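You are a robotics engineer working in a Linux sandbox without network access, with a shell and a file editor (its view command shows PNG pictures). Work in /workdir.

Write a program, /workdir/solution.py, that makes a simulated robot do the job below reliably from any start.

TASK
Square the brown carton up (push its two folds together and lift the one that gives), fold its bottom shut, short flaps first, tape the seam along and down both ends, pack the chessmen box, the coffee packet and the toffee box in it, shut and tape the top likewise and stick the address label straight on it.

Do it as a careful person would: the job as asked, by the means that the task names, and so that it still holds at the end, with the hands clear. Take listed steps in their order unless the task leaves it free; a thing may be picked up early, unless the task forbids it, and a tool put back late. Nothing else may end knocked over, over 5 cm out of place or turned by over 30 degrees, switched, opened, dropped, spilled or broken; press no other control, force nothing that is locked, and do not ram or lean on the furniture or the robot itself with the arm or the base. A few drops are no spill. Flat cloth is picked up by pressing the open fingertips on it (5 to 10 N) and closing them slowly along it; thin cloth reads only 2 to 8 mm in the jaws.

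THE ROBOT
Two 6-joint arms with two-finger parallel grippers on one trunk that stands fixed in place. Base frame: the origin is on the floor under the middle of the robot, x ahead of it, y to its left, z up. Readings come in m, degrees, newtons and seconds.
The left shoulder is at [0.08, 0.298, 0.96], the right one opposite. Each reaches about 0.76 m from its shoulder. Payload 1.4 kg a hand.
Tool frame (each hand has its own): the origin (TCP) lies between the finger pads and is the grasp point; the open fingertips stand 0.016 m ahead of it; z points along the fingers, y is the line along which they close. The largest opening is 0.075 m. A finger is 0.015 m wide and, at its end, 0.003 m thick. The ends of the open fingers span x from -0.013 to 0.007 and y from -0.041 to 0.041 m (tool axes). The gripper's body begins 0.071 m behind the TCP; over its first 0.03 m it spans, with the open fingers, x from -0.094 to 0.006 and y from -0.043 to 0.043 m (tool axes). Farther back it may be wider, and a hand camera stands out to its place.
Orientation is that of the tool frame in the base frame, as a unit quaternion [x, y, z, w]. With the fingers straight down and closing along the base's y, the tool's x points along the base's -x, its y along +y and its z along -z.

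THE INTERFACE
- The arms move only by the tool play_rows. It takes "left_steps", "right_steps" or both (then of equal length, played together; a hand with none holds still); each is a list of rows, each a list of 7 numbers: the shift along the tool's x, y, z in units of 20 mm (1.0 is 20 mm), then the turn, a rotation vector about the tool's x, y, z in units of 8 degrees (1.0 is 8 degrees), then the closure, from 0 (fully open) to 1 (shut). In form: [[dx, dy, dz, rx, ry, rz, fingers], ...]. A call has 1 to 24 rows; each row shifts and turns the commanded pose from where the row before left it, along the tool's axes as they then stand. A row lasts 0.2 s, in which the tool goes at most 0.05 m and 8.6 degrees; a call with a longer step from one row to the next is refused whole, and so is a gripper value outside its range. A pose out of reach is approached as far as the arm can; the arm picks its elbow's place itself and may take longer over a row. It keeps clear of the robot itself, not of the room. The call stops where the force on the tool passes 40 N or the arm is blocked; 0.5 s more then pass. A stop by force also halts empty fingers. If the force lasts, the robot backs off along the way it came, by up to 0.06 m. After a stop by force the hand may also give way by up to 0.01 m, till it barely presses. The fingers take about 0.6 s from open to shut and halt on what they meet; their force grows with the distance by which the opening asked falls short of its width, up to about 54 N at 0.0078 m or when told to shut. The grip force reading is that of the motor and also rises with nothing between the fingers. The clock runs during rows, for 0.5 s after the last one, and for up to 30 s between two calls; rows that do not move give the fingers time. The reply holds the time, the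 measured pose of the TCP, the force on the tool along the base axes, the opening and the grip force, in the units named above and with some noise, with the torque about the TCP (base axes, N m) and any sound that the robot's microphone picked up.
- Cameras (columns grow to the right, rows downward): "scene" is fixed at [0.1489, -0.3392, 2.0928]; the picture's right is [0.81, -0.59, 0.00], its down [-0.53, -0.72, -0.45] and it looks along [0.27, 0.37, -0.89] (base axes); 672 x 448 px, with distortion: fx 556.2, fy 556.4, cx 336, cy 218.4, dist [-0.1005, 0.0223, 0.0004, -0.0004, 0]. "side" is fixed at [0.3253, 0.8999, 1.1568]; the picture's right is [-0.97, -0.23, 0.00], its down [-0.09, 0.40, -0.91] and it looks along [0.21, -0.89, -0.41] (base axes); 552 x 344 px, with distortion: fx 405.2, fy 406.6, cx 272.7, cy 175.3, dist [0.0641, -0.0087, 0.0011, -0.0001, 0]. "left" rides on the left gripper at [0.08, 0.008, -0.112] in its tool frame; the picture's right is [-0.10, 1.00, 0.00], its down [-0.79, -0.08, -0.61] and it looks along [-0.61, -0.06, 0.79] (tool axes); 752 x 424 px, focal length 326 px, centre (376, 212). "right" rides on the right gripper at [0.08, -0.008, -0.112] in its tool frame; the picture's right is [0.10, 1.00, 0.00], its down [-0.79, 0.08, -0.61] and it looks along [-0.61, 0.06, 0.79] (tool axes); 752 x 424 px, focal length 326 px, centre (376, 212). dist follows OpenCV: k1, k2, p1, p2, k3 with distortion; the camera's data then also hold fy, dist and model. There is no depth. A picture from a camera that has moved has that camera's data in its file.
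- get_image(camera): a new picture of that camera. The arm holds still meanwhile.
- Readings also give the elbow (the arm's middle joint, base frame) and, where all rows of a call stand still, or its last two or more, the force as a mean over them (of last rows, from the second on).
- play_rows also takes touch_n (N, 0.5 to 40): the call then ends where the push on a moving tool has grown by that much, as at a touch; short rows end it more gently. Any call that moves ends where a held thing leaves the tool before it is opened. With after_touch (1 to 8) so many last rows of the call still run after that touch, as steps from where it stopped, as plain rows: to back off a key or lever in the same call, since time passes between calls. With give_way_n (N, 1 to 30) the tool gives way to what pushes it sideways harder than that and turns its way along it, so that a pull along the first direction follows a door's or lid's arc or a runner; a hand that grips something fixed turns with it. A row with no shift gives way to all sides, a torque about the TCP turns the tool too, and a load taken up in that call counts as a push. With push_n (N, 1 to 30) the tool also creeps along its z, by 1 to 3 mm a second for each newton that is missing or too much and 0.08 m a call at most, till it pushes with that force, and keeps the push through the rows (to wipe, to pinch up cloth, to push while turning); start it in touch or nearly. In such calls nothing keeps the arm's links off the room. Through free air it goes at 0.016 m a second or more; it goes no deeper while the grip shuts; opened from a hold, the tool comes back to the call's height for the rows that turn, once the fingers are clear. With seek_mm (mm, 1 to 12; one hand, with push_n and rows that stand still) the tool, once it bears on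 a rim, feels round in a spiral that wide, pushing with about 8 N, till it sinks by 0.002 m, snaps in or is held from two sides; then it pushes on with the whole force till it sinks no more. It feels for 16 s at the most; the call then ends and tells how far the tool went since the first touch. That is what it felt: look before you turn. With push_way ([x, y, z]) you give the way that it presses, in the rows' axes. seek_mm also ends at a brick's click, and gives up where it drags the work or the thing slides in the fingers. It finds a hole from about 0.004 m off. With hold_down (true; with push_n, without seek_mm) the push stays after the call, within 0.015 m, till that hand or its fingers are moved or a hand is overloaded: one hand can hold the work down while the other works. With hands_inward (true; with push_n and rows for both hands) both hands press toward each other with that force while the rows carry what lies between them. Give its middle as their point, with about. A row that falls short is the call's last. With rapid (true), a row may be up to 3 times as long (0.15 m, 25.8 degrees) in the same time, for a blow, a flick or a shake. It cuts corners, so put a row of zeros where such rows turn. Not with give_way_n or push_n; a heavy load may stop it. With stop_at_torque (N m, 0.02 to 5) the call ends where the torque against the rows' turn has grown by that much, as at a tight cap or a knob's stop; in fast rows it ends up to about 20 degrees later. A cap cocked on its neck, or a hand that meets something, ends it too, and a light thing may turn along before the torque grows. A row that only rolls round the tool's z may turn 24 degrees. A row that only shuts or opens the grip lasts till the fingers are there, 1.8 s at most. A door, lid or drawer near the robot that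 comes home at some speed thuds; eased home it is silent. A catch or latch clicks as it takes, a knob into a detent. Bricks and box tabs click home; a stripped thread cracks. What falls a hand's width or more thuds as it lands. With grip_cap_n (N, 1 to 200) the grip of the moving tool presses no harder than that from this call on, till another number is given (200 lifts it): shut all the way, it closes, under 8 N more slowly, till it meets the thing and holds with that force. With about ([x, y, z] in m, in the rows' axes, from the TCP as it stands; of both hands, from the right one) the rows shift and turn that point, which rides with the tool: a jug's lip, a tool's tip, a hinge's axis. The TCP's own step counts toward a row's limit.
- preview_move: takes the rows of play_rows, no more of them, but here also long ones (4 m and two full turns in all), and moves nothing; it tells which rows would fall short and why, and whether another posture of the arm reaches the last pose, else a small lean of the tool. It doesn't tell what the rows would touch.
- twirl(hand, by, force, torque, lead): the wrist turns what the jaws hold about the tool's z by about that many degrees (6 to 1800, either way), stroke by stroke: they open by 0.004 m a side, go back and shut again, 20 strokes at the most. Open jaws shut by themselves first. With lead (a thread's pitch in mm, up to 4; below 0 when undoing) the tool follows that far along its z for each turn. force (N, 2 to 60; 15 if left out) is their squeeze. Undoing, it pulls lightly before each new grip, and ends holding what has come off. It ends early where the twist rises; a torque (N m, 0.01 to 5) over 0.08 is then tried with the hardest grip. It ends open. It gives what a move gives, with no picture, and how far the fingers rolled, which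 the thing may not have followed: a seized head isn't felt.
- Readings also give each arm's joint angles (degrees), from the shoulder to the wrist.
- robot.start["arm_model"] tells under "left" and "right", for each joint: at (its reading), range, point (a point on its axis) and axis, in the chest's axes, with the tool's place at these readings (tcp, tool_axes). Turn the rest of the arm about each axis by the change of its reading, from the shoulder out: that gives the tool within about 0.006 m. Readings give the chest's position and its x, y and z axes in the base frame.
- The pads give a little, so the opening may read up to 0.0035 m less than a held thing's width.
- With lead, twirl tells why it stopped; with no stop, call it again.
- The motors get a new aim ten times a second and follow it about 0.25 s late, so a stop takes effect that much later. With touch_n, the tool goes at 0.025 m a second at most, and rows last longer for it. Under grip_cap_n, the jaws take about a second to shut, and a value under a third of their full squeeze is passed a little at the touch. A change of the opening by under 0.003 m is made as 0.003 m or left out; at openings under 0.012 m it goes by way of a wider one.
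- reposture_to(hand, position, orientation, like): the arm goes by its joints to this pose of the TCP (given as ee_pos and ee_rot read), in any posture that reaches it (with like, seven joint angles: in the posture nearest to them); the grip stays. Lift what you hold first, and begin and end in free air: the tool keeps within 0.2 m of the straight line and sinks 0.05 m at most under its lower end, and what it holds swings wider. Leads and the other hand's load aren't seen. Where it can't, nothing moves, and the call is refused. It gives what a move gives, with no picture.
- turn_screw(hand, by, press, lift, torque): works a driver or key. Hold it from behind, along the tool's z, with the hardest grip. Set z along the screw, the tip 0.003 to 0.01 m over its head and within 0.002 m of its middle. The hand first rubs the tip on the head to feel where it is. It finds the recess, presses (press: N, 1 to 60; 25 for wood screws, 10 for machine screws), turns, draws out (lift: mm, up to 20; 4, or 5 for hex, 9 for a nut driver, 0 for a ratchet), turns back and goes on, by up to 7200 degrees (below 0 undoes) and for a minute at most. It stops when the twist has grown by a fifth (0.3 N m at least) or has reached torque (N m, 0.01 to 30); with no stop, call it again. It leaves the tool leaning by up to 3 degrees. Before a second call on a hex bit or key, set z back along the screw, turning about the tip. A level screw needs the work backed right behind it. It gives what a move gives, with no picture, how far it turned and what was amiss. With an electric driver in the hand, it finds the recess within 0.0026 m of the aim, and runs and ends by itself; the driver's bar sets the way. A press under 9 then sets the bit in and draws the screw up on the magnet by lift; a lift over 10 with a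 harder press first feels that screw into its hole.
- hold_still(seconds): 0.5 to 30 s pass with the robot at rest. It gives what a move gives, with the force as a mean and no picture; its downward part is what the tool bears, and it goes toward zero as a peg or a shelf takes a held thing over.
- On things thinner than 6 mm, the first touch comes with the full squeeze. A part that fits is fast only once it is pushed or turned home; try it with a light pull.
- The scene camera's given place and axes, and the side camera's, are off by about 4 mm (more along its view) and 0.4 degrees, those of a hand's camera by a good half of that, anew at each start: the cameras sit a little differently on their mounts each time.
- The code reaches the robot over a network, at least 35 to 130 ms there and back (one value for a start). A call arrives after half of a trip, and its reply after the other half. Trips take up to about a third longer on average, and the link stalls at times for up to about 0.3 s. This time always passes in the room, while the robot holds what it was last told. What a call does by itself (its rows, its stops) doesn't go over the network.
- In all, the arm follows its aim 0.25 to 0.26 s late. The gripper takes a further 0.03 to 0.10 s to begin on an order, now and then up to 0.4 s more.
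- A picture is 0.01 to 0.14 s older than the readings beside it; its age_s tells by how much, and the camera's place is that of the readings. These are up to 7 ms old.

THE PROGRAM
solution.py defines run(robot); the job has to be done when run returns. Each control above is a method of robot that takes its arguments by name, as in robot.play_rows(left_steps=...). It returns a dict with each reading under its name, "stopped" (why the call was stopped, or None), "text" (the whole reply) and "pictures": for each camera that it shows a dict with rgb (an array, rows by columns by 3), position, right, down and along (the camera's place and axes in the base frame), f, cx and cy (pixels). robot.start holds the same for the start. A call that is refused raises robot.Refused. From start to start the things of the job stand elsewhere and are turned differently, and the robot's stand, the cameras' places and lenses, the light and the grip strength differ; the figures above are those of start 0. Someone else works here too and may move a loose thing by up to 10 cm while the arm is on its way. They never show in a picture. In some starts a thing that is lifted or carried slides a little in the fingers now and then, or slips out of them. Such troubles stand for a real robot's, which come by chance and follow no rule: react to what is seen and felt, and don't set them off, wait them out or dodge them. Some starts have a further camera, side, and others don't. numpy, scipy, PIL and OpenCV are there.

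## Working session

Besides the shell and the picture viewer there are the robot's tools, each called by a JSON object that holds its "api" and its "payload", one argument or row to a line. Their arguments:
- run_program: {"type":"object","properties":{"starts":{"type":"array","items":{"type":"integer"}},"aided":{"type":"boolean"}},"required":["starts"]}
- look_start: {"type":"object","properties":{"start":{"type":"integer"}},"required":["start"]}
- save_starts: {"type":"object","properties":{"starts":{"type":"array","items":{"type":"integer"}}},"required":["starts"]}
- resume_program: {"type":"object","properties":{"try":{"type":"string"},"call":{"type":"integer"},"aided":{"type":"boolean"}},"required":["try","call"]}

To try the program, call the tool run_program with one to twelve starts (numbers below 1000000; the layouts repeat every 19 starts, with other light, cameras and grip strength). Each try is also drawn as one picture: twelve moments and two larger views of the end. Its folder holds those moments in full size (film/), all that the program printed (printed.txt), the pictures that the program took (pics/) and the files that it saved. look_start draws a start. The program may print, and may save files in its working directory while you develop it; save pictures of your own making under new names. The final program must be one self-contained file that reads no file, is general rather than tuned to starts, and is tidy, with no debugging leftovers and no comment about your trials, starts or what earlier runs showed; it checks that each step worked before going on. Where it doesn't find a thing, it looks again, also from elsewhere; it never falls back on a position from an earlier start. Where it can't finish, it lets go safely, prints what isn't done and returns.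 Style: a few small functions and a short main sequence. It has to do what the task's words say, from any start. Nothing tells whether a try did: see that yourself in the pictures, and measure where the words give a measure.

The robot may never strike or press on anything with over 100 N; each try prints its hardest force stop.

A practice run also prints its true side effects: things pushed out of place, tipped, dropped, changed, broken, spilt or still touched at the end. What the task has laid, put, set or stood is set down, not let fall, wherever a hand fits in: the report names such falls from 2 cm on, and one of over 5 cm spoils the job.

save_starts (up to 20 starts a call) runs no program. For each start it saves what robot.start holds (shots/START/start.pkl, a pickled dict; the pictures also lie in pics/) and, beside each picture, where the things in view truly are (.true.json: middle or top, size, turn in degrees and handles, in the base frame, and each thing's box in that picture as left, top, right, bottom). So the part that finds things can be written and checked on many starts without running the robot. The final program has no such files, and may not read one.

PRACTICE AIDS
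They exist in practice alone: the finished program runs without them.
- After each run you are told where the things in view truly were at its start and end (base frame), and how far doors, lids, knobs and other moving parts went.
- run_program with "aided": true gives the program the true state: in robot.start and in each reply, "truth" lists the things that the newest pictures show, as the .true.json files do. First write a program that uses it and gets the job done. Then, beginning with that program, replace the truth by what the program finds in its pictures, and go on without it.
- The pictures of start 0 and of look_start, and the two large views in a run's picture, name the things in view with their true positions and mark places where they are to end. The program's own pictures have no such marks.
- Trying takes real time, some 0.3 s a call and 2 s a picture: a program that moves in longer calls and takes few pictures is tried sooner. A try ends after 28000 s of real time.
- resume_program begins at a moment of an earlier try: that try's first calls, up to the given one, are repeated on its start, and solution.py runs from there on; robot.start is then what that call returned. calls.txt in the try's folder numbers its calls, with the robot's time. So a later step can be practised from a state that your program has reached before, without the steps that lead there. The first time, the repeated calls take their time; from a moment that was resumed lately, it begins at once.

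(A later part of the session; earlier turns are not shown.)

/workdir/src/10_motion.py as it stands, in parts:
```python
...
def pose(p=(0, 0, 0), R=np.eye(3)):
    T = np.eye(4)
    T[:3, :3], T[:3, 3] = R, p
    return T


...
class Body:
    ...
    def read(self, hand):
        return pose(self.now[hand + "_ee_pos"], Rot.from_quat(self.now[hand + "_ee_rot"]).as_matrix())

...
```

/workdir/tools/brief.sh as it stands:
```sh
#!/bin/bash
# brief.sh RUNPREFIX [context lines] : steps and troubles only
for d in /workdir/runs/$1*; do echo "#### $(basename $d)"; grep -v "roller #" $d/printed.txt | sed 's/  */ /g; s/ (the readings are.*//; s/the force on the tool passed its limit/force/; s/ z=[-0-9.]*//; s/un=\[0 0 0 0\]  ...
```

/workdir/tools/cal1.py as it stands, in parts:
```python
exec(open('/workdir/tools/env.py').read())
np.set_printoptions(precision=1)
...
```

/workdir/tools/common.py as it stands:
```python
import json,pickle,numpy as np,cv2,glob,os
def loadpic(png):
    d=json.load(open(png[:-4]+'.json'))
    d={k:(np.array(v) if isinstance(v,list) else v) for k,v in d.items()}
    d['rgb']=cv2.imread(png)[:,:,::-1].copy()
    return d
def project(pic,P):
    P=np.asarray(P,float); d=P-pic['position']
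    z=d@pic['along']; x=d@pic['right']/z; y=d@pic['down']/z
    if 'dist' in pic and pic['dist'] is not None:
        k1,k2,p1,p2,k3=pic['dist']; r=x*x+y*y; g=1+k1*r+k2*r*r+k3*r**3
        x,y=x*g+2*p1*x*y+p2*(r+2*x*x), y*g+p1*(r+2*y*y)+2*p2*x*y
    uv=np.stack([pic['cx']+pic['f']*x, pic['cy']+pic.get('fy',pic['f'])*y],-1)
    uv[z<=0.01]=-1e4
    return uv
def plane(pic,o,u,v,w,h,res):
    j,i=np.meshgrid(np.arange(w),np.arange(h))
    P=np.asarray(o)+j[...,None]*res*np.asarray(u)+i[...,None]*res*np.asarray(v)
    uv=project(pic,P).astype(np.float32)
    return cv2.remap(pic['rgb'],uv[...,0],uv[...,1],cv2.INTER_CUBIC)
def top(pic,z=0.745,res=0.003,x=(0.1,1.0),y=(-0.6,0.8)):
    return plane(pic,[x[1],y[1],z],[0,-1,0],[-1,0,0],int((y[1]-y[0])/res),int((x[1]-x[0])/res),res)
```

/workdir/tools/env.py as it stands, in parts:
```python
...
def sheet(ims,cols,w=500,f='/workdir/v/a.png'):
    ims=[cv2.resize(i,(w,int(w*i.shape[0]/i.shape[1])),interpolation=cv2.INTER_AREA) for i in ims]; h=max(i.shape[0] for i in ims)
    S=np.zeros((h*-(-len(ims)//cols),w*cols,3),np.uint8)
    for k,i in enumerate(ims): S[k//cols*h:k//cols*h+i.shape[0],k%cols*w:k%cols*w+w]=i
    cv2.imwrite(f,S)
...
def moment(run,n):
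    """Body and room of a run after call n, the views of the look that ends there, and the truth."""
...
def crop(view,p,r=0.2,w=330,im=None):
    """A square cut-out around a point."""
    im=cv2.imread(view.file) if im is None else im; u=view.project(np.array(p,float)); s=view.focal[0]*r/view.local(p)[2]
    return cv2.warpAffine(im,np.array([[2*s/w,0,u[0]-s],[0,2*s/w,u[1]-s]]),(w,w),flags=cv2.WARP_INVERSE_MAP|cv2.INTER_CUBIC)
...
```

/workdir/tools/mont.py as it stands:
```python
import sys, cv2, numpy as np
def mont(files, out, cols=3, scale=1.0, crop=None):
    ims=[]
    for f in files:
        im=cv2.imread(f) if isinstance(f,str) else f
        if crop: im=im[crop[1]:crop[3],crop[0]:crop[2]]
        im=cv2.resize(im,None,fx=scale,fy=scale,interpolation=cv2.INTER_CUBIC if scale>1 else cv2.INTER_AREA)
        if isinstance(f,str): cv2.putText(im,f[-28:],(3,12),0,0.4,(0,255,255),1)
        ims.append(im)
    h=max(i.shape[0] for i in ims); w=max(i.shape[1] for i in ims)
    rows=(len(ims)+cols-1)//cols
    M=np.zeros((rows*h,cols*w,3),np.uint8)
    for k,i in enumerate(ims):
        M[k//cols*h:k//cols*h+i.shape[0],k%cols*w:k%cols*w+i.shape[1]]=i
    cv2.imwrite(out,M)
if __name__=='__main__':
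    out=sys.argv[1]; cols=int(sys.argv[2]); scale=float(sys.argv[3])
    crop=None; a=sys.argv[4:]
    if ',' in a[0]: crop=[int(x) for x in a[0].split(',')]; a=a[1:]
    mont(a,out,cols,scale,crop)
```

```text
truly, at the end (base frame, m): brown carton middle [0.466, 0.063, 0.792], turned -132.0 degrees; chessmen box middle [0.433, 0.076, 0.768], turned 45.0 degrees; brown carton inside top [0.409, 0.115, 0.748], turned -132.0 degrees; coffee packet middle [0.377, 0.117, 0.767], turned 47.0 degrees; toffee box middle [0.398, 0.103, 0.805], turned 48.0 degrees; address label middle [0.425, 0.092, 0.845], turned -42.0 degrees; brown carton back top flap middle [0.376, 0.136, 0.843], turned to 90.3 degrees (shut 90.0, open 0.0); brown carton left top flap middle [0.458, 0.166, 0.838], turned to 92.1 degrees (shut 90.0, open 0.0); brown carton back wall middle [0.348, 0.162, 0.792], turned to 92.5 degrees (shut 90.0, open 0.0); brown carton left wall middle [0.482, 0.195, 0.792], turned to 87.5 degrees (shut 90.0, open 0.0); label feeder middle [0.431, -0.155, 0.777], turned -90.0 degrees; brown carton front top flap middle [0.438, 0.089, 0.843], turned to 90.3 degrees (shut 90.0, open 0.0); brown carton right top flap middle [0.356, 0.059, 0.839], turned to 90.0 degrees (shut 90.0, open 0.0); brown carton back bottom flap middle [0.376, 0.136, 0.742], turned to 90.0 degrees (shut 90.0, open 0.0); brown carton left bottom flap middle [0.458, 0.166, 0.745], turned to 89.7 degrees (shut 90.0, open 0.0); brown carton right wall middle [0.331, 0.03, 0.792], turned to 87.5 degrees (shut 90.0, open 0.0)
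truly, parts that move: brown carton back bottom flap turns from 90 (shut) to 0 (open) degrees: 0 at the start, -11.4 to 90.3 on the way, 90 at the end; brown carton front bottom flap turns from 90 (shut) to 0 (open) degrees: 0 at the start, 0 to 90.4 on the way, 90 at the end; brown carton right bottom flap turns from 90 (shut) to 0 (open) degrees: -0 at the start, -0 to 97 on the way, 89.7 at the end; brown carton left bottom flap turns from 90 (shut) to 0 (open) degrees: 0 at the start, 0 to 150.1 on the way, 89.7 at the end; brown carton back wall turns from 90 (shut) to 0 (open) degrees: 178 at the start, 45 to 178 on the way, 92.5 at the end; brown carton right wall turns from 90 (shut) to 0 (open) degrees: 2 at the start, 2 to 135 on the way, 87.5 at the end; brown carton left wall turns from 90 (shut) to 0 (open) degrees: 2 at the start, 2 to 135 on the way, 87.5 at the end; brown carton back top flap turns from 90 (shut) to 0 (open) degrees: 0 at the start, -5.3 to 90.4 on the way, 90.3 at the end

start 146: the program ran to its end; ended at 1168 s after 624 calls; force stops 0; side effects: none; picture: runs/091_start146/film.png
truly, at the start (base frame, m): brown carton middle [0.458, 0.29, 0.742], turned -99.0 degrees; chessmen box middle [0.437, -0.001, 0.761], turned 173.0 degrees; brown carton inside top [0.414, 0.297, 0.818], turned -99.0 degrees; coffee packet middle [0.569, -0.125, 0.76], turned 24.0 degrees; toffee box middle [0.449, -0.171, 0.757], turned 67.0 degrees; address label middle [0.256, -0.09, 0.815], turned -79.0 degrees; brown carton front bottom flap middle [0.37, 0.304, 0.742], turned to 0.0 degrees (shut 90.0, open 0.0); brown carton left bottom flap middle [0.38, 0.338, 0.748], turned to 0.0 degrees (shut 90.0, open 0.0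); brown carton left wall middle [0.464, 0.324, 0.748], turned to 2.0 degrees (shut 90.0, open 0.0); brown carton back bottom flap middle [0.346, 0.156, 0.751], turned to 0.0 degrees (shut 90.0, open 0.0); brown carton back wall middle [0.434, 0.142, 0.751], turned to 178.0 degrees (shut 90.0, open 0.0); brown carton right bottom flap middle [0.345, 0.12, 0.744], turned to -0.0 degrees (shut 90.0, open 0.0); brown carton left top flap middle [0.548, 0.311, 0.748], turned to 0.0 degrees (shut 90.0, open 0.0); brown carton front top flap middle [0.546, 0.275, 0.742], turned to 0.0 degrees (shut 90.0, open 0.0); brown carton right wall middle [0.428, 0.107, 0.744], turned to 2.0 degrees (shut 90.0, open 0.0); brown carton back top flap middle [0.522, 0.127, 0.751], turned to 0.0 degrees (shut 90.0, open 0.0)
truly, at the end (base frame, m): brown carton middle [0.466, 0.098, 0.792], turned -132.0 degrees; chessmen box middle [0.433, 0.108, 0.768], turned -134.0 degrees; brown carton inside top [0.409, 0.149, 0.748], turned -132.0 degrees; coffee packet middle [0.381, 0.157, 0.767], turned -132.0 degrees; toffee box middle [0.399, 0.141, 0.805], turned 48.0 degrees; address label middle [0.424, 0.128, 0.845], turned -42.0 degrees; brown carton back top flap middle [0.379, 0.174, 0.843], turned to 90.3 degrees (shut 90.0, open 0.0); brown carton left top flap middle [0.457, 0.203, 0.839], turned to 90.8 degrees (shut 90.0, open 0.0); brown carton back wall middle [0.35, 0.199, 0.792], turned to 90.6 degrees (shut 90.0, open 0.0); brown carton left wall middle [0.483, 0.232, 0.792], turned to 89.4 degrees (shut 90.0, open 0.0); brown carton front top flap middle [0.437, 0.123, 0.843], turned to 90.3 degrees (shut 90.0, open 0.0); brown carton right top flap middle [0.358, 0.094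, 0.839], turned to 90.0 degrees (shut 90.0, open 0.0); label feeder middle [0.299, -0.077, 0.777], turned -69.0 degrees; brown carton back bottom flap middle [0.379, 0.174, 0.742], turned to 90.0 degrees (shut 90.0, open 0.0); brown carton left bottom flap middle [0.457, 0.203, 0.745], turned to 89.7 degrees (shut 90.0, open 0.0); brown carton right wall middle [0.333, 0.065, 0.792], turned to 89.4 degrees (shut 90.0, open 0.0)
truly, parts that move: brown carton front bottom flap turns from 90 (shut) to 0 (open) degrees: 0 at the start, -1.7 to 90.4 on the way, 90 at the end; brown carton left bottom flap turns from 90 (shut) to 0 (open) degrees: 0 at the start, 0 to 146.9 on the way, 89.7 at the end; brown carton left wall turns from 90 (shut) to 0 (open) degrees: 2 at the start, 2 to 135 on the way, 89.4 at the end; brown carton back bottom flap turns from 90 (shut) to 0 (open) degrees: 0 at the start, -11.5 to 90.3 on the way, 90 at the end; brown carton back wall turns from 90 (shut) to 0 (open) degrees: 178 at the start, 45 to 178 on the way, 90.6 at the end; brown carton right bottom flap turns from 90 (shut) to 0 (open) degrees: -0 at the start, -0 to 100.1 on the way, 89.9 at the end; brown carton left top flap turns from 90 (shut) to 0 (open) degrees: 0 at the start, 0 to 150.2 on the way, 90.8 at the end; brown carton front top flap turns from 90 (shut) to 0 (open) degrees: 0 at the start, -10.6 to 90.3 on the way, 90.3 at the end

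start 147: the program ran to its end; ended at 1262 s after 699 calls; force stops 0; side effects: none; picture: runs/091_start147/film.png
truly, at the start (base frame, m): brown carton middle [0.356, 0.195, 0.742], turned -103.0 degrees; chessmen box middle [0.47, -0.153, 0.761], turned 91.0 degrees; brown carton inside top [0.313, 0.205, 0.818], turned -103.0 degrees; coffee packet middle [0.48, -0.323, 0.76], turned 38.0 degrees; toffee box middle [0.509, 0.022, 0.757], turned -3.0 degrees; address label middle [0.23, -0.177, 0.815], turned -94.0 degrees; label feeder middle [0.256, -0.178, 0.777], turned -94.0 degrees; brown carton right wall middle [0.314, 0.015, 0.744], turned to 2.0 degrees (shut 90.0, open 0.0); brown carton right top flap middle [0.397, -0.004, 0.744], turned to -0.0 degrees (shut 90.0, open 0.0); brown carton back bottom flap middle [0.235, 0.07, 0.751], turned to 0.0 degrees (shut 90.0, open 0.0); brown carton back wall middle [0.322, 0.049, 0.751], turned to 178.0 degrees (shut 90.0, open 0.0); brown carton front bottom flap middle [0.27, 0.216, 0.742], turned to 0.0 degrees (shut 90.0, open 0.0); brown carton left bottom flap middle [0.282, 0.249, 0.748], turned to 0.0 degrees (shut 90.0, open 0.0); brown carton left wall middle [0.364, 0.229, 0.748], turned to 2.0 degrees (shut 90.0, open 0.0); brown carton back top flap middle [0.408, 0.029, 0.751], turned to 0.0 degrees (shut 90.0, open 0.0); brown carton front top flap middle [0.443, 0.175, 0.742], turned to 0.0 degrees (shut 90.0, open 0.0)
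truly, at the end (base frame, m): brown carton middle [0.459, 0.062, 0.792], turned -132.0 degrees; chessmen box middle [0.424, 0.071, 0.768], turned 46.0 degrees; brown carton inside top [0.402, 0.113, 0.748], turned -132.0 degrees; coffee packet middle [0.372, 0.118, 0.767], turned -131.0 degrees; toffee box middle [0.392, 0.099, 0.805], turned 48.0 degrees; address label middle [0.42, 0.095, 0.845], turned -42.0 degrees; red tape gun middle [0.356, 0.451, 0.769], turned 10.0 degrees; brown carton back top flap middle [0.371, 0.137, 0.843], turned to 90.3 degrees (shut 90.0, open 0.0); label feeder middle [0.295, -0.173, 0.777], turned -71.0 degrees; brown carton left top flap middle [0.451, 0.167, 0.838], turned to 92.4 degrees (shut 90.0, open 0.0); brown carton back wall middle [0.343, 0.163, 0.792], turned to 91.1 degrees (shut 90.0, open 0.0); brown carton left wall middle [0.476, 0.196, 0.792], turned to 88.9 degrees (shut 90.0, open 0.0); brown carton front top flap middle [0.431, 0.088, 0.843], turned to 90.3 degrees (shut 90.0, open 0.0); brown carton right top flap middle [0.351, 0.058, 0.839], turned to 90.0 degrees (shut 90.0, open 0.0); brown carton back bottom flap middle [0.371, 0.137, 0.742], turned to 90.0 degrees (shut 90.0, open 0.0); brown carton left bottom flap middle [0.451, 0.167, 0.745], turned to 89.7 degrees (shut 90.0, open 0.0)
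truly, parts that move: brown carton right wall turns from 90 (shut) to 0 (open) degrees: 2 at the start, 2 to 135 on the way, 88.9 at the end; brown carton right top flap turns from 90 (shut) to 0 (open) degrees: -0 at the start, -0 to 96.3 on the way, 90 at the end; brown carton back bottom flap turns from 90 (shut) to 0 (open) degrees: 0 at the start, -11.4 to 90.3 on the way, 90 at the end; brown carton back wall turns from 90 (shut) to 0 (open) degrees: 178 at the start, 45 to 178 on the way, 91.1 at the end; brown carton front bottom flap turns from 90 (shut) to 0 (open) degrees: 0 at the start, -0.8 to 90.3 on the way, 90 at the end; brown carton left bottom flap turns from 90 (shut) to 0 (open) degrees: 0 at the start, 0 to 147.6 on the way, 89.7 at the end; brown carton left wall turns from 90 (shut) to 0 (open) degrees: 2 at the start, 2 to 135 on the way, 88.9 at the end; brown carton back top flap turns from 90 (shut) to 0 (open) degrees: 0 at the start, -3.5 to 90.4 on the way, 90.3 at the end

start 150: the program ran to its end; ended at 1275 s after 693 calls; force stops 0; side effects: none; picture: runs/091_start150/film.png
truly, at the start (base frame, m): brown carton middle [0.382, 0.293, 0.742], turned -80.0 degrees; chessmen box middle [0.572, -0.091, 0.761], turned 110.0 degrees; brown carton inside top [0.338, 0.285, 0.818], turned -80.0 degrees; coffee packet middle [0.538, -0.286, 0.76], turned -136.0 degrees; toffee box middle [0.618, 0.232, 0.757], turned 152.0 degrees; address label middle [0.374, -0.084, 0.815], turned -121.0 degrees; brown carton left bottom flap middle [0.292, 0.312, 0.748], turned to 0.0 degrees (shut 90.0, open 0.0); brown carton left wall middle [0.376, 0.328, 0.748], turned to 2.0 degrees (shut 90.0, open 0.0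); brown carton front bottom flap middle [0.295, 0.277, 0.742], turned to 0.0 degrees (shut 90.0, open 0.0); brown carton left top flap middle [0.459, 0.343, 0.748], turned to 0.0 degrees (shut 90.0, open 0.0); brown carton front top flap middle [0.469, 0.309, 0.742], turned to 0.0 degrees (shut 90.0, open 0.0); brown carton back bottom flap middle [0.321, 0.13, 0.751], turned to 0.0 degrees (shut 90.0, open 0.0); brown carton back wall middle [0.409, 0.145, 0.751], turned to 178.0 degrees (shut 90.0, open 0.0); brown carton back top flap middle [0.496, 0.161, 0.751], turned to 0.0 degrees (shut 90.0, open 0.0); brown carton right top flap middle [0.498, 0.126, 0.744], turned to -0.0 degrees (shut 90.0, open 0.0); label feeder middle [0.396, -0.097, 0.777], turned -121.0 degrees
truly, at the end (base frame, m): brown carton middle [0.468, 0.091, 0.792], turned -131.0 degrees; brown carton inside top [0.41, 0.141, 0.748], turned -131.0 degrees; coffee packet middle [0.379, 0.143, 0.767], turned -130.0 degrees; toffee box middle [0.399, 0.126, 0.805], turned -131.0 degrees; address label middle [0.424, 0.119, 0.845], turned -41.0 degrees; brown carton back top flap middle [0.377, 0.162, 0.843], turned to 90.3 degrees (shut 90.0, open 0.0); brown carton left top flap middle [0.458, 0.194, 0.836], turned to 94.0 degrees (shut 90.0, open 0.0); brown carton back wall middle [0.348, 0.187, 0.792], turned to 92.4 degrees (shut 90.0, open 0.0); brown carton left wall middle [0.481, 0.224, 0.792], turned to 87.6 degrees (shut 90.0, open 0.0); brown carton front top flap middle [0.439, 0.116, 0.843], turned to 90.3 degrees (shut 90.0, open 0.0); brown carton right top flap middle [0.359, 0.084, 0.839], turned to 90.0 degrees (shut 90.0, open 0.0); label feeder middle [0.43, -0.109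, 0.777], turned -101.0 degrees; brown carton back bottom flap middle [0.377, 0.162, 0.742], turned to 90.0 degrees (shut 90.0, open 0.0); brown carton left bottom flap middle [0.458, 0.194, 0.745], turned to 89.7 degrees (shut 90.0, open 0.0); brown carton right wall middle [0.335, 0.055, 0.792], turned to 87.6 degrees (shut 90.0, open 0.0); red tape gun middle [0.48, 0.541, 0.769], turned 12.0 degrees
truly, parts that move: brown carton left bottom flap turns from 90 (shut) to 0 (open) degrees: 0 at the start, 0 to 150.8 on the way, 89.7 at the end; brown carton left wall turns from 90 (shut) to 0 (open) degrees: 2 at the start, 2 to 135 on the way, 87.6 at the end; brown carton front bottom flap turns from 90 (shut) to 0 (open) degrees: 0 at the start, 0 to 90.4 on the way, 90 at the end; brown carton left top flap turns from 90 (shut) to 0 (open) degrees: 0 at the start, 0 to 155.4 on the way, 94 at the end; brown carton front top flap turns from 90 (shut) to 0 (open) degrees: 0 at the start, -10 to 90.3 on the way, 90.3 at the end; brown carton back bottom flap turns from 90 (shut) to 0 (open) degrees: 0 at the start, -11.1 to 90.3 on the way, 90 at the end; brown carton back wall turns from 90 (shut) to 0 (open) degrees: 178 at the start, 45 to 178 on the way, 92.4 at the end; brown carton back top flap turns from 90 (shut) to 0 (open) degrees: 0 at the start, -4.5 to 90.4 on the way, 90.3 at the end
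```

```bash
cd /workdir; for s in 137 138 144; do tools/brief.sh 091_start$s 2 26 | cut -c1-150; done
```

```text
#### 091_start137
 gripped #99 | l [-1 2 0] 0d F=[ 1 0 -1] o=50.8 | r [ 0 0 -1] 0d F=[5 2 1] o=54.8 
 stop: stopped in row 3 (right hand): force 
Trouble: stopped in row 3 (right hand): force at 66 N
 at step/make_room/shift/put/move/play #102 [50.8, 54.8] 
 see #117 coffee met=0.65/3 [ 0.446 -0.275 0.76 ] yaw=-92 err=[ -6 -18 0] -1.2
 stop: stopped in row 5 (right hand): force 
Trouble: stopped in row 5 (right hand): force at 55 N
 at step/make_room/shift/pick/move/play #122 [74.8, 74.5] 
 see #132 toffee met=0.84/1 [ 0.551 -0.043 0.757] yaw=-80 err=[-2 -8 0] 1.5
 stop: stopped in row 5 (right hand): force 
Trouble: stopped in row 5 (right hand): force at 55 N
 at step/make_room/shift/pick/move/play #138 [74.8, 74.8] 
 see #148 toffee met=0.89/1 [ 0.551 -0.043 0.757] yaw=-81 err=[-2 -8 0] 1.1
 stop: stopped in row 5 (right hand): force 
Trouble: stopped in row 5 (right hand): force at 55 N
 at step/make_room/shift/pick/move/play #154 [74.8, 74.5] 
 see #164 toffee met=0.89/1 [ 0.551 -0.043 0.757] yaw=-81 err=[-2 -8 0] 1.4
 stop: stopped in row 5 (right hand): force 
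Trouble: stopped in row 5 (right hand): force at 57 N
 at step/make_room/shift/pick/move/play #170 [74.8, 74.5] 
 see #180 toffee met=0.85/1 [ 0.551 -0.043 0.757] yaw=-81 err=[-2 -8 0] 1.5
 stop: stopped in row 5 (right hand): force 
Trouble: stopped in row 5 (right hand): force at 60 N
 at step/make_room/shift/pick/move/play #186 [74.8, 74.5] 
Not done: lay the carton ready; square the carton; stand it up; shut and tape the bottom; lay the carton on its side; stand it on its bottom; pack the
== 2 lay the carton ready #73 t=184 cpu=36
#### 091_start138
 gripped #104 | l [ 1 -1 -2] 0d F=[ 0 0 -1] o=50.7 | r [ 0 0 -2] 0d F=[-3 -3 0] o=49.4 
 stop: stopped in row 7 (right hand): the held thing left the tool; the comma
Trouble: stopped in row 7 (right hand): the held thing left the tool; the commanded pose is now the measured one
 at step/make_room/shift/put/travel/swing/play #106 [50.7, 22.6] 
 dragged #168 [0.394 0.217 0.746] yaw=-84.8 a=2 ov=[0 0 0 0] | l [ 0 2 -1] 0d F=[-5 1 6] o=0.0 | r [-3 -4 -1] 1d F=[-7 -5 11] o=0.0 
 see #172 carton met=1.01/5 [0.397 0.221 0.745] yaw=-84.2 a=1 ov=[0 0 0 0] err=[ 3 5 -1] 0.6 a-1
Trouble: the flat carton doesn't slide into place
 at step/slide_flat #176 [74.9, 74.6] 
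 gripped #437 | r [-2 3 -3] 1d F=[-2 0 0] o=55.4 
 put #440 | r [0 2 0] 1d F=[ 6 5 -3] o=55.4 
Trouble: the coffee packet has moved
 at pack/stow/pick/confirm/require #450 [74.9, 74.9] snap
 gripped #578 | l [ 1 -1 -3] 0d F=[0 0 3] o=21.8 | r [ -1 -2 -17] 2d F=[ 1 1 18] o=74.9 
 stop: stopped in row 8 (left hand): the held thing left the tool; the comman
Trouble: stopped in row 8 (left hand): the held thing left the tool; the commanded pose is now the measured one
 at step/seal/tape/travel/swing/play #581 [0.0, 74.9] snapthud
 see #597 gun met=0.22/3 [0.195 0.657 0.769] yaw=-10 
 see #607 gun met=0.21/3 [0.289 0.729 0.769] yaw=2 
Trouble: the gun isn't found
 at review/find/require #607 [74.6, 74.9] snapthud
 see #614 gun met=0.08/3 [0.206 0.657 0.769] yaw=-10 
 see #624 gun met=0.21/3 [0.288 0.731 0.769] yaw=1 
Trouble: the gun isn't found
 at review/find/require #624 [74.6, 74.9] snapthud
 see #631 gun met=0.08/3 [0.206 0.656 0.769] yaw=-10 
 see #641 gun met=0.21/3 [0.289 0.733 0.769] yaw=2 
== 11 shut and tape the top #507 t=941 cpu=92
#### 091_start144
 dragged #394 [0.431 0.23 0.793] yaw=43.8 a=93 ov=[4 0 0 0] | r [-22 -2 -31] 7d F=[ 3 2 -2] o=0.0 
 dragged #405 [0.431 0.23 0.793] yaw=43.8 a=93 ov=[4 0 0 0] | r [-22 -2 -31] 7d F=[ 4 3 -3] o=0.0 
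Trouble: the chessmen box doesn't stay where it is put
 at pack/require #411 [75.0, 75.0] snap
 see #496 chessm met=0.75/1 [ 0.733 -0.08 0.761] yaw=-73 err=[2 3 0] -5.2
 dragged #497 [0.431 0.23 0.793] yaw=43.8 a=93 ov=[4 0 0 0] | r [-26 -1 -34] 8d F=[ 4 2 -2] o=0.0 
Trouble: the chessmen box doesn't stay where it is put
 at pack/require #503 [75.0, 74.8] snap
 see #588 chessm met=0.83/1 [ 0.731 -0.076 0.761] yaw=-73 err=[1 3 0] -5.3
 dragged #589 [0.431 0.23 0.793] yaw=43.8 a=93 ov=[4 0 0 0] | r [-27 3 -36] 8d F=[ 4 2 -1] o=0.0 
Trouble: the chessmen box doesn't stay where it is put
 at pack/require #595 [75.0, 75.0] snap
 see #680 chessm met=0.79/1 [ 0.726 -0.07 0.761] yaw=-73 err=[1 2 0] -4.5
 dragged #681 [0.431 0.23 0.793] yaw=43.8 a=93 ov=[4 0 0 0] | r [-28 0 -36] 9d F=[ 3 2 -3] o=0.0 
Trouble: the chessmen box doesn't stay where it is put
 at pack/require #687 [75.0, 75.0] snap
 see #772 chessm met=0.82/1 [ 0.724 -0.062 0.761] yaw=-71 err=[2 4 0] -4.9
 dragged #773 [0.431 0.23 0.793] yaw=43.8 a=93 ov=[4 0 0 0] | r [-28 0 -37] 8d F=[ 2 0 -2] o=0.0 
Trouble: the chessmen box doesn't stay where it is put
 at pack/require #779 [75.0, 75.0] snap
 dragged #854 [0.431 0.23 0.793] yaw=43.8 a=93 ov=[4 0 0 0] | r [-27 -2 -38] 9d F=[ 6 2 -3] o=0.0 
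 dragged #865 [0.431 0.23 0.793] yaw=43.8 a=93 ov=[4 0 0 0] | r [ 1 5 -2] 0d F=[6 2 6] o=0.0 
Trouble: the chessmen box doesn't stay where it is put
 at pack/require #871 [75.0, 75.0] snap
Not done: pack the chessmen box; pack the coffee packet; pack the toffee box; shut and tape the top; stick the label on; put the tape gun back
== 8 pack the chessmen box #302 t=609 cpu=61
```

```bash
cd /workdir; grep "see.*chess" runs/091_start137/printed.txt | head -9 | sed 's/  */ /g' | cut -c1-110; grep -E "dragged|see.*chess" runs/091_start144/printed.txt | sed 's/  */ /g; s/\[0.43.*ov=[^|]*//' | sed -n '1,16p' | cut -c1-110; cat > /tmp/g.py <<'E'
exec(open('/workdir/tools/env.py').read())
ims=[]
for run,n,name,r in (('091_start137',97,'chessmen box',0.2),('091_start137',117,'chessmen box',0.2),('091_start144',393,'chessmen box',0.2)):
    b,room,V,T=moment(run,n); t=room.things[name]
    ims+=[cv2.putText(crop(v,t.pose[:3,3],r,300),f'{run[-3:]} #{n} {v.camera}',(3,12),0,0.45,(0,255,255),1) for v in V if v.camera!='left']
b,room,V,T=moment('091_start138',597); ims+=[cv2.resize(cv2.imread(V[0].file),(450,300))[:,75:375]]
b,room,V,T=moment('091_start138',577); ims+=[cv2.resize(cv2.imread(V[0].file),(450,300))[:,75:375]]
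sheet(ims,4,300)
E
python3 /tmp/g.py
```

```text
 see #79 chessm met=1.00/1 [ 0.465 -0.152 0.761] yaw=-1 err=[ -5 -12 0] -0.6
 see #97 chessm met=1.01/1 [ 0.462 -0.143 0.761] yaw=-1 err=[-8 -3 0] -0.6
 see #117 chessm met=0.55/3 [ 0.53 -0.255 0.761] yaw=-72 err=[ 35 -115 -41] -71.9 tilt 90
 see #132 chessm met=0.59/3 [ 0.529 -0.256 0.761] yaw=-72 err=[ 35 -112 -41] 17.1 tilt 90
 see #148 chessm met=0.71/1 [ 0.527 -0.258 0.761] yaw=-72 err=[ 34 -108 -41] 16.0 tilt 90
 see #164 chessm met=0.67/3 [ 0.527 -0.259 0.761] yaw=-71 err=[ 34 -108 -41] 18.0 tilt 90
 see #180 chessm met=0.67/3 [ 0.526 -0.261 0.761] yaw=-71 err=[ 33 -110 -41] 6.8 tilt 90
 see #196 chessm met=0.76/3 [ 0.528 -0.272 0.761] yaw=-73 err=[ 36 -121 -41] 15.4 tilt 90
 dragged #100 [0.45 0.198 0.746] yaw=-89.1 z=-0.00 a=2 un=[0 0 0 0] ov=[0 0 0 0] | l [-3 0 -3] 1d F=[8 2 3] o=
 dragged #258 [0.45 0.098 0.865] yaw=44.2 z=1.00 a=87 un=[ 0 0 12 0] ov=[90 90 90 90] | l [-3 0 -3] 0d F=[5 3 
 dragged #328 | r [-19 -2 -33] 7d F=[ 3 2 -4] o=0.0 
 dragged #339 | r [-22 0 -30] 7d F=[ 4 3 -2] o=0.0 
 dragged #350 | r [-19 -1 -33] 7d F=[ 6 3 -4] o=0.0 
 dragged #361 | r [-16 -2 -28] 7d F=[ 4 3 -4] o=0.0 
 dragged #372 | r [-15 -1 -28] 7d F=[ 5 3 -4] o=0.0 
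 dragged #383 | r [-22 -1 -30] 7d F=[ 5 3 -1] o=0.0 
 dragged #394 | r [-22 -2 -31] 7d F=[ 3 2 -2] o=0.0 
 dragged #405 | r [-22 -2 -31] 7d F=[ 4 3 -3] o=0.0 
 see #419 chessm met=0.82/1 [ 0.736 -0.085 0.761] yaw=-74 err=[1 4 0] -5.6
 dragged #420 | r [-25 -1 -33] 8d F=[ 6 3 -2] o=0.0 
 see #430 chessm met=0.80/1 [ 0.733 -0.082 0.761] yaw=-73 err=[1 4 0] -5.0
 dragged #431 | r [-26 -4 -35] 8d F=[ 4 2 -3] o=0.0 
 see #441 chessm met=0.82/1 [ 0.733 -0.082 0.761] yaw=-73 err=[1 4 0] -5.1
 dragged #442 | r [-26 -3 -34] 8d F=[-2 -2 2] o=0.0 Traceback (most recent call last):
  File "/tmp/g.py", line 7, in <module>
    b,room,V,T=moment('091_start138',577); ims+=[cv2.resize(cv2.imread(V[0].file),(450,300))[:,75:375]]
                                                                       ~^^^
IndexError: list index out of range
```

View /workdir/v/a.png

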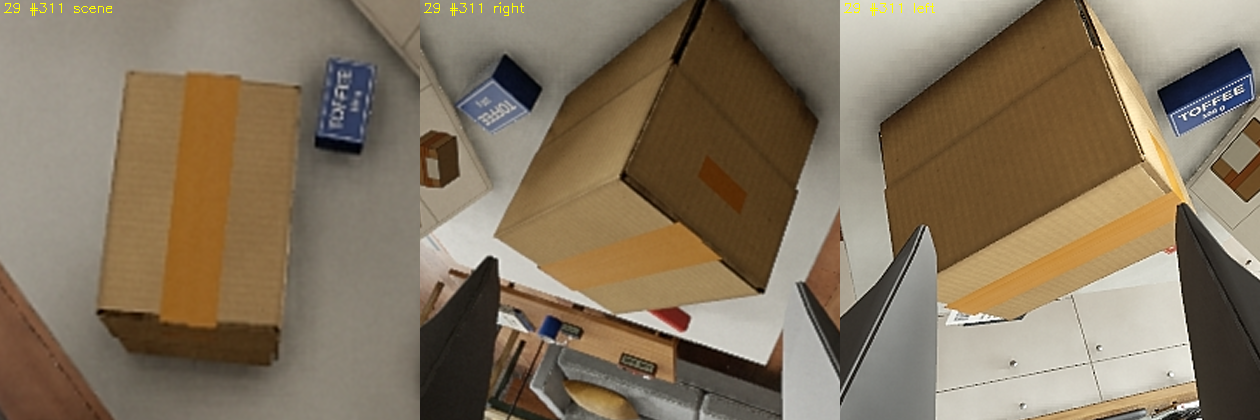

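View /workdir/runs/091_start138/film.png

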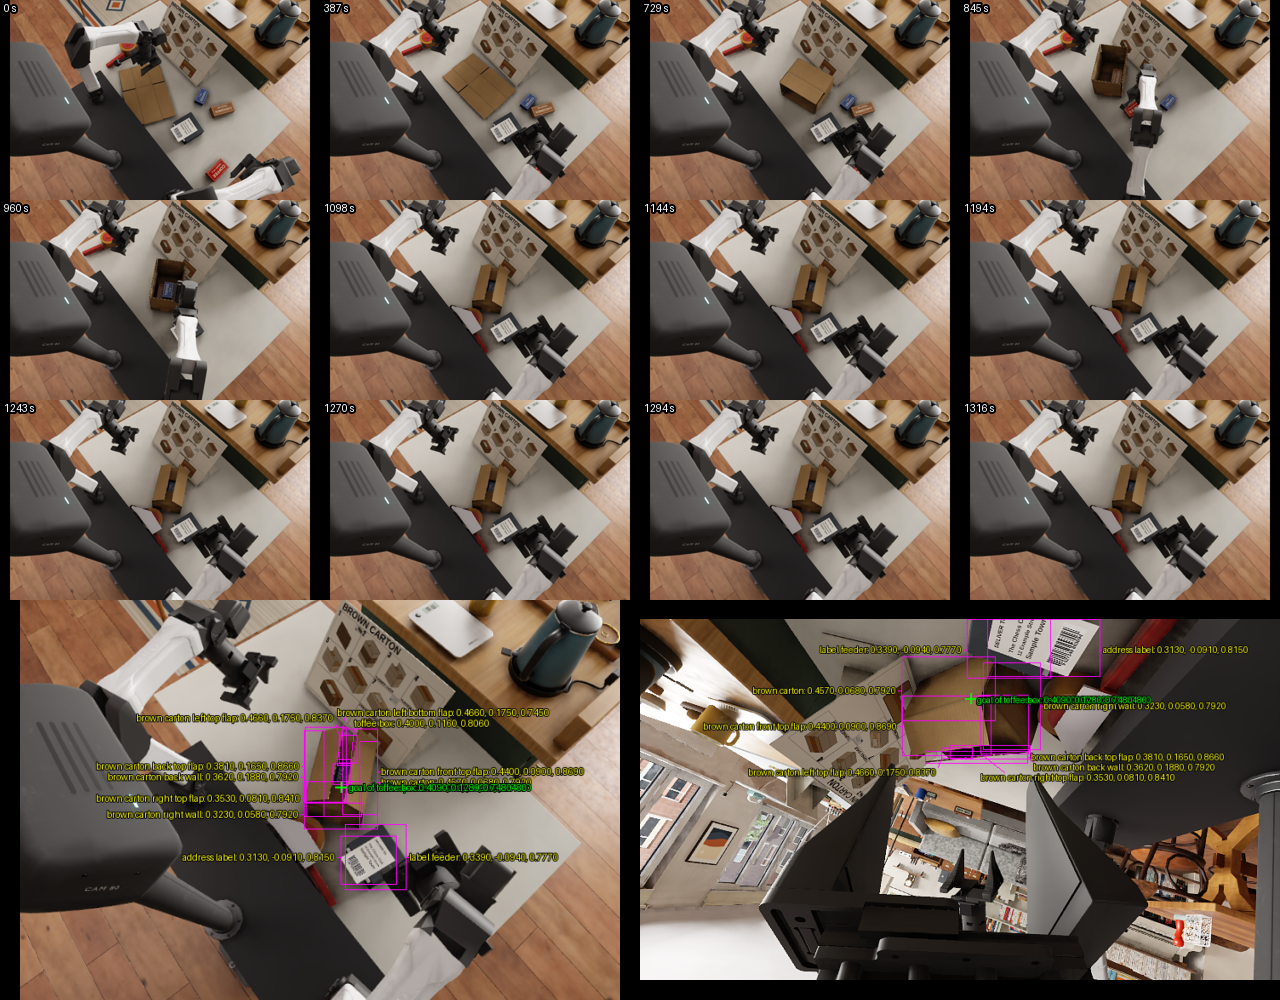

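```bash
cd /workdir && ls && wc -l src/*.py && ls runs 2>/dev/null | tail -15; ls tools exp
```

```text
__pycache__
exp
old
pics
runs
shots
solution.py
src
start0
tools
v
   303 src/10_motion.py
   205 src/15_room.py
   170 src/20_vision.py
    72 src/22_carton.py
    26 src/25_gun.py
   184 src/27_look.py
   100 src/30_hand.py
   126 src/35_square.py
   134 src/40_handle.py
   130 src/45_fold.py
   143 src/50_tape.py
   126 src/55_goods.py
   176 src/60_label.py
    55 src/70_places.py
    83 src/80_main.py
   173 src/90_debug.py
  2206 total
089_start131
089_start132
090_start117
091_start133
091_start137
091_start138
091_start140
091_start141
091_start142
091_start143
091_start144
091_start145
091_start146
091_start147
091_start150
exp:
close.py
e1.py
e10.py
e11.py
e12.py
e13.py
e14.py
e15.py
e16.py
e17.py
e18.py
e19.py
e2.py
e20.py
e21.py
e22.py
e23.py
e24.py
e25.py
e26.py
e3.py
e4.py
e5.py
e6.py
e7.py
e8.py
e9.py
g1.py
gun.py
l1.py
l2.py
l3.py
lb.py
noside.py
old_handle.py
q1.py
q2.py
s1.py
sq.py
st.py
t1.py
t2.py
tp.py
tp2.py

tools:
addworld.py
bench.py
bodyfit.py
brief.sh
cal1.py
cal2.py
col.py
common.py
dry.py
dry.sh
dryall.sh
drylabel.py
ends.py
env.py
f1.py
final.py
g1.py
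ident.py
ident2.py
ident3.py
keys.py
l1.py
l2.py
l3.py
l4.py
last.sh
lg.py
mk.sh
mont.py
p1.py
pics.sh
r1.py
res.py
side.py
sub.py
sv.py
svbench.py
t1.py
t2.py
t3.py
t4.py
t5.py
t6.py
v.py
```

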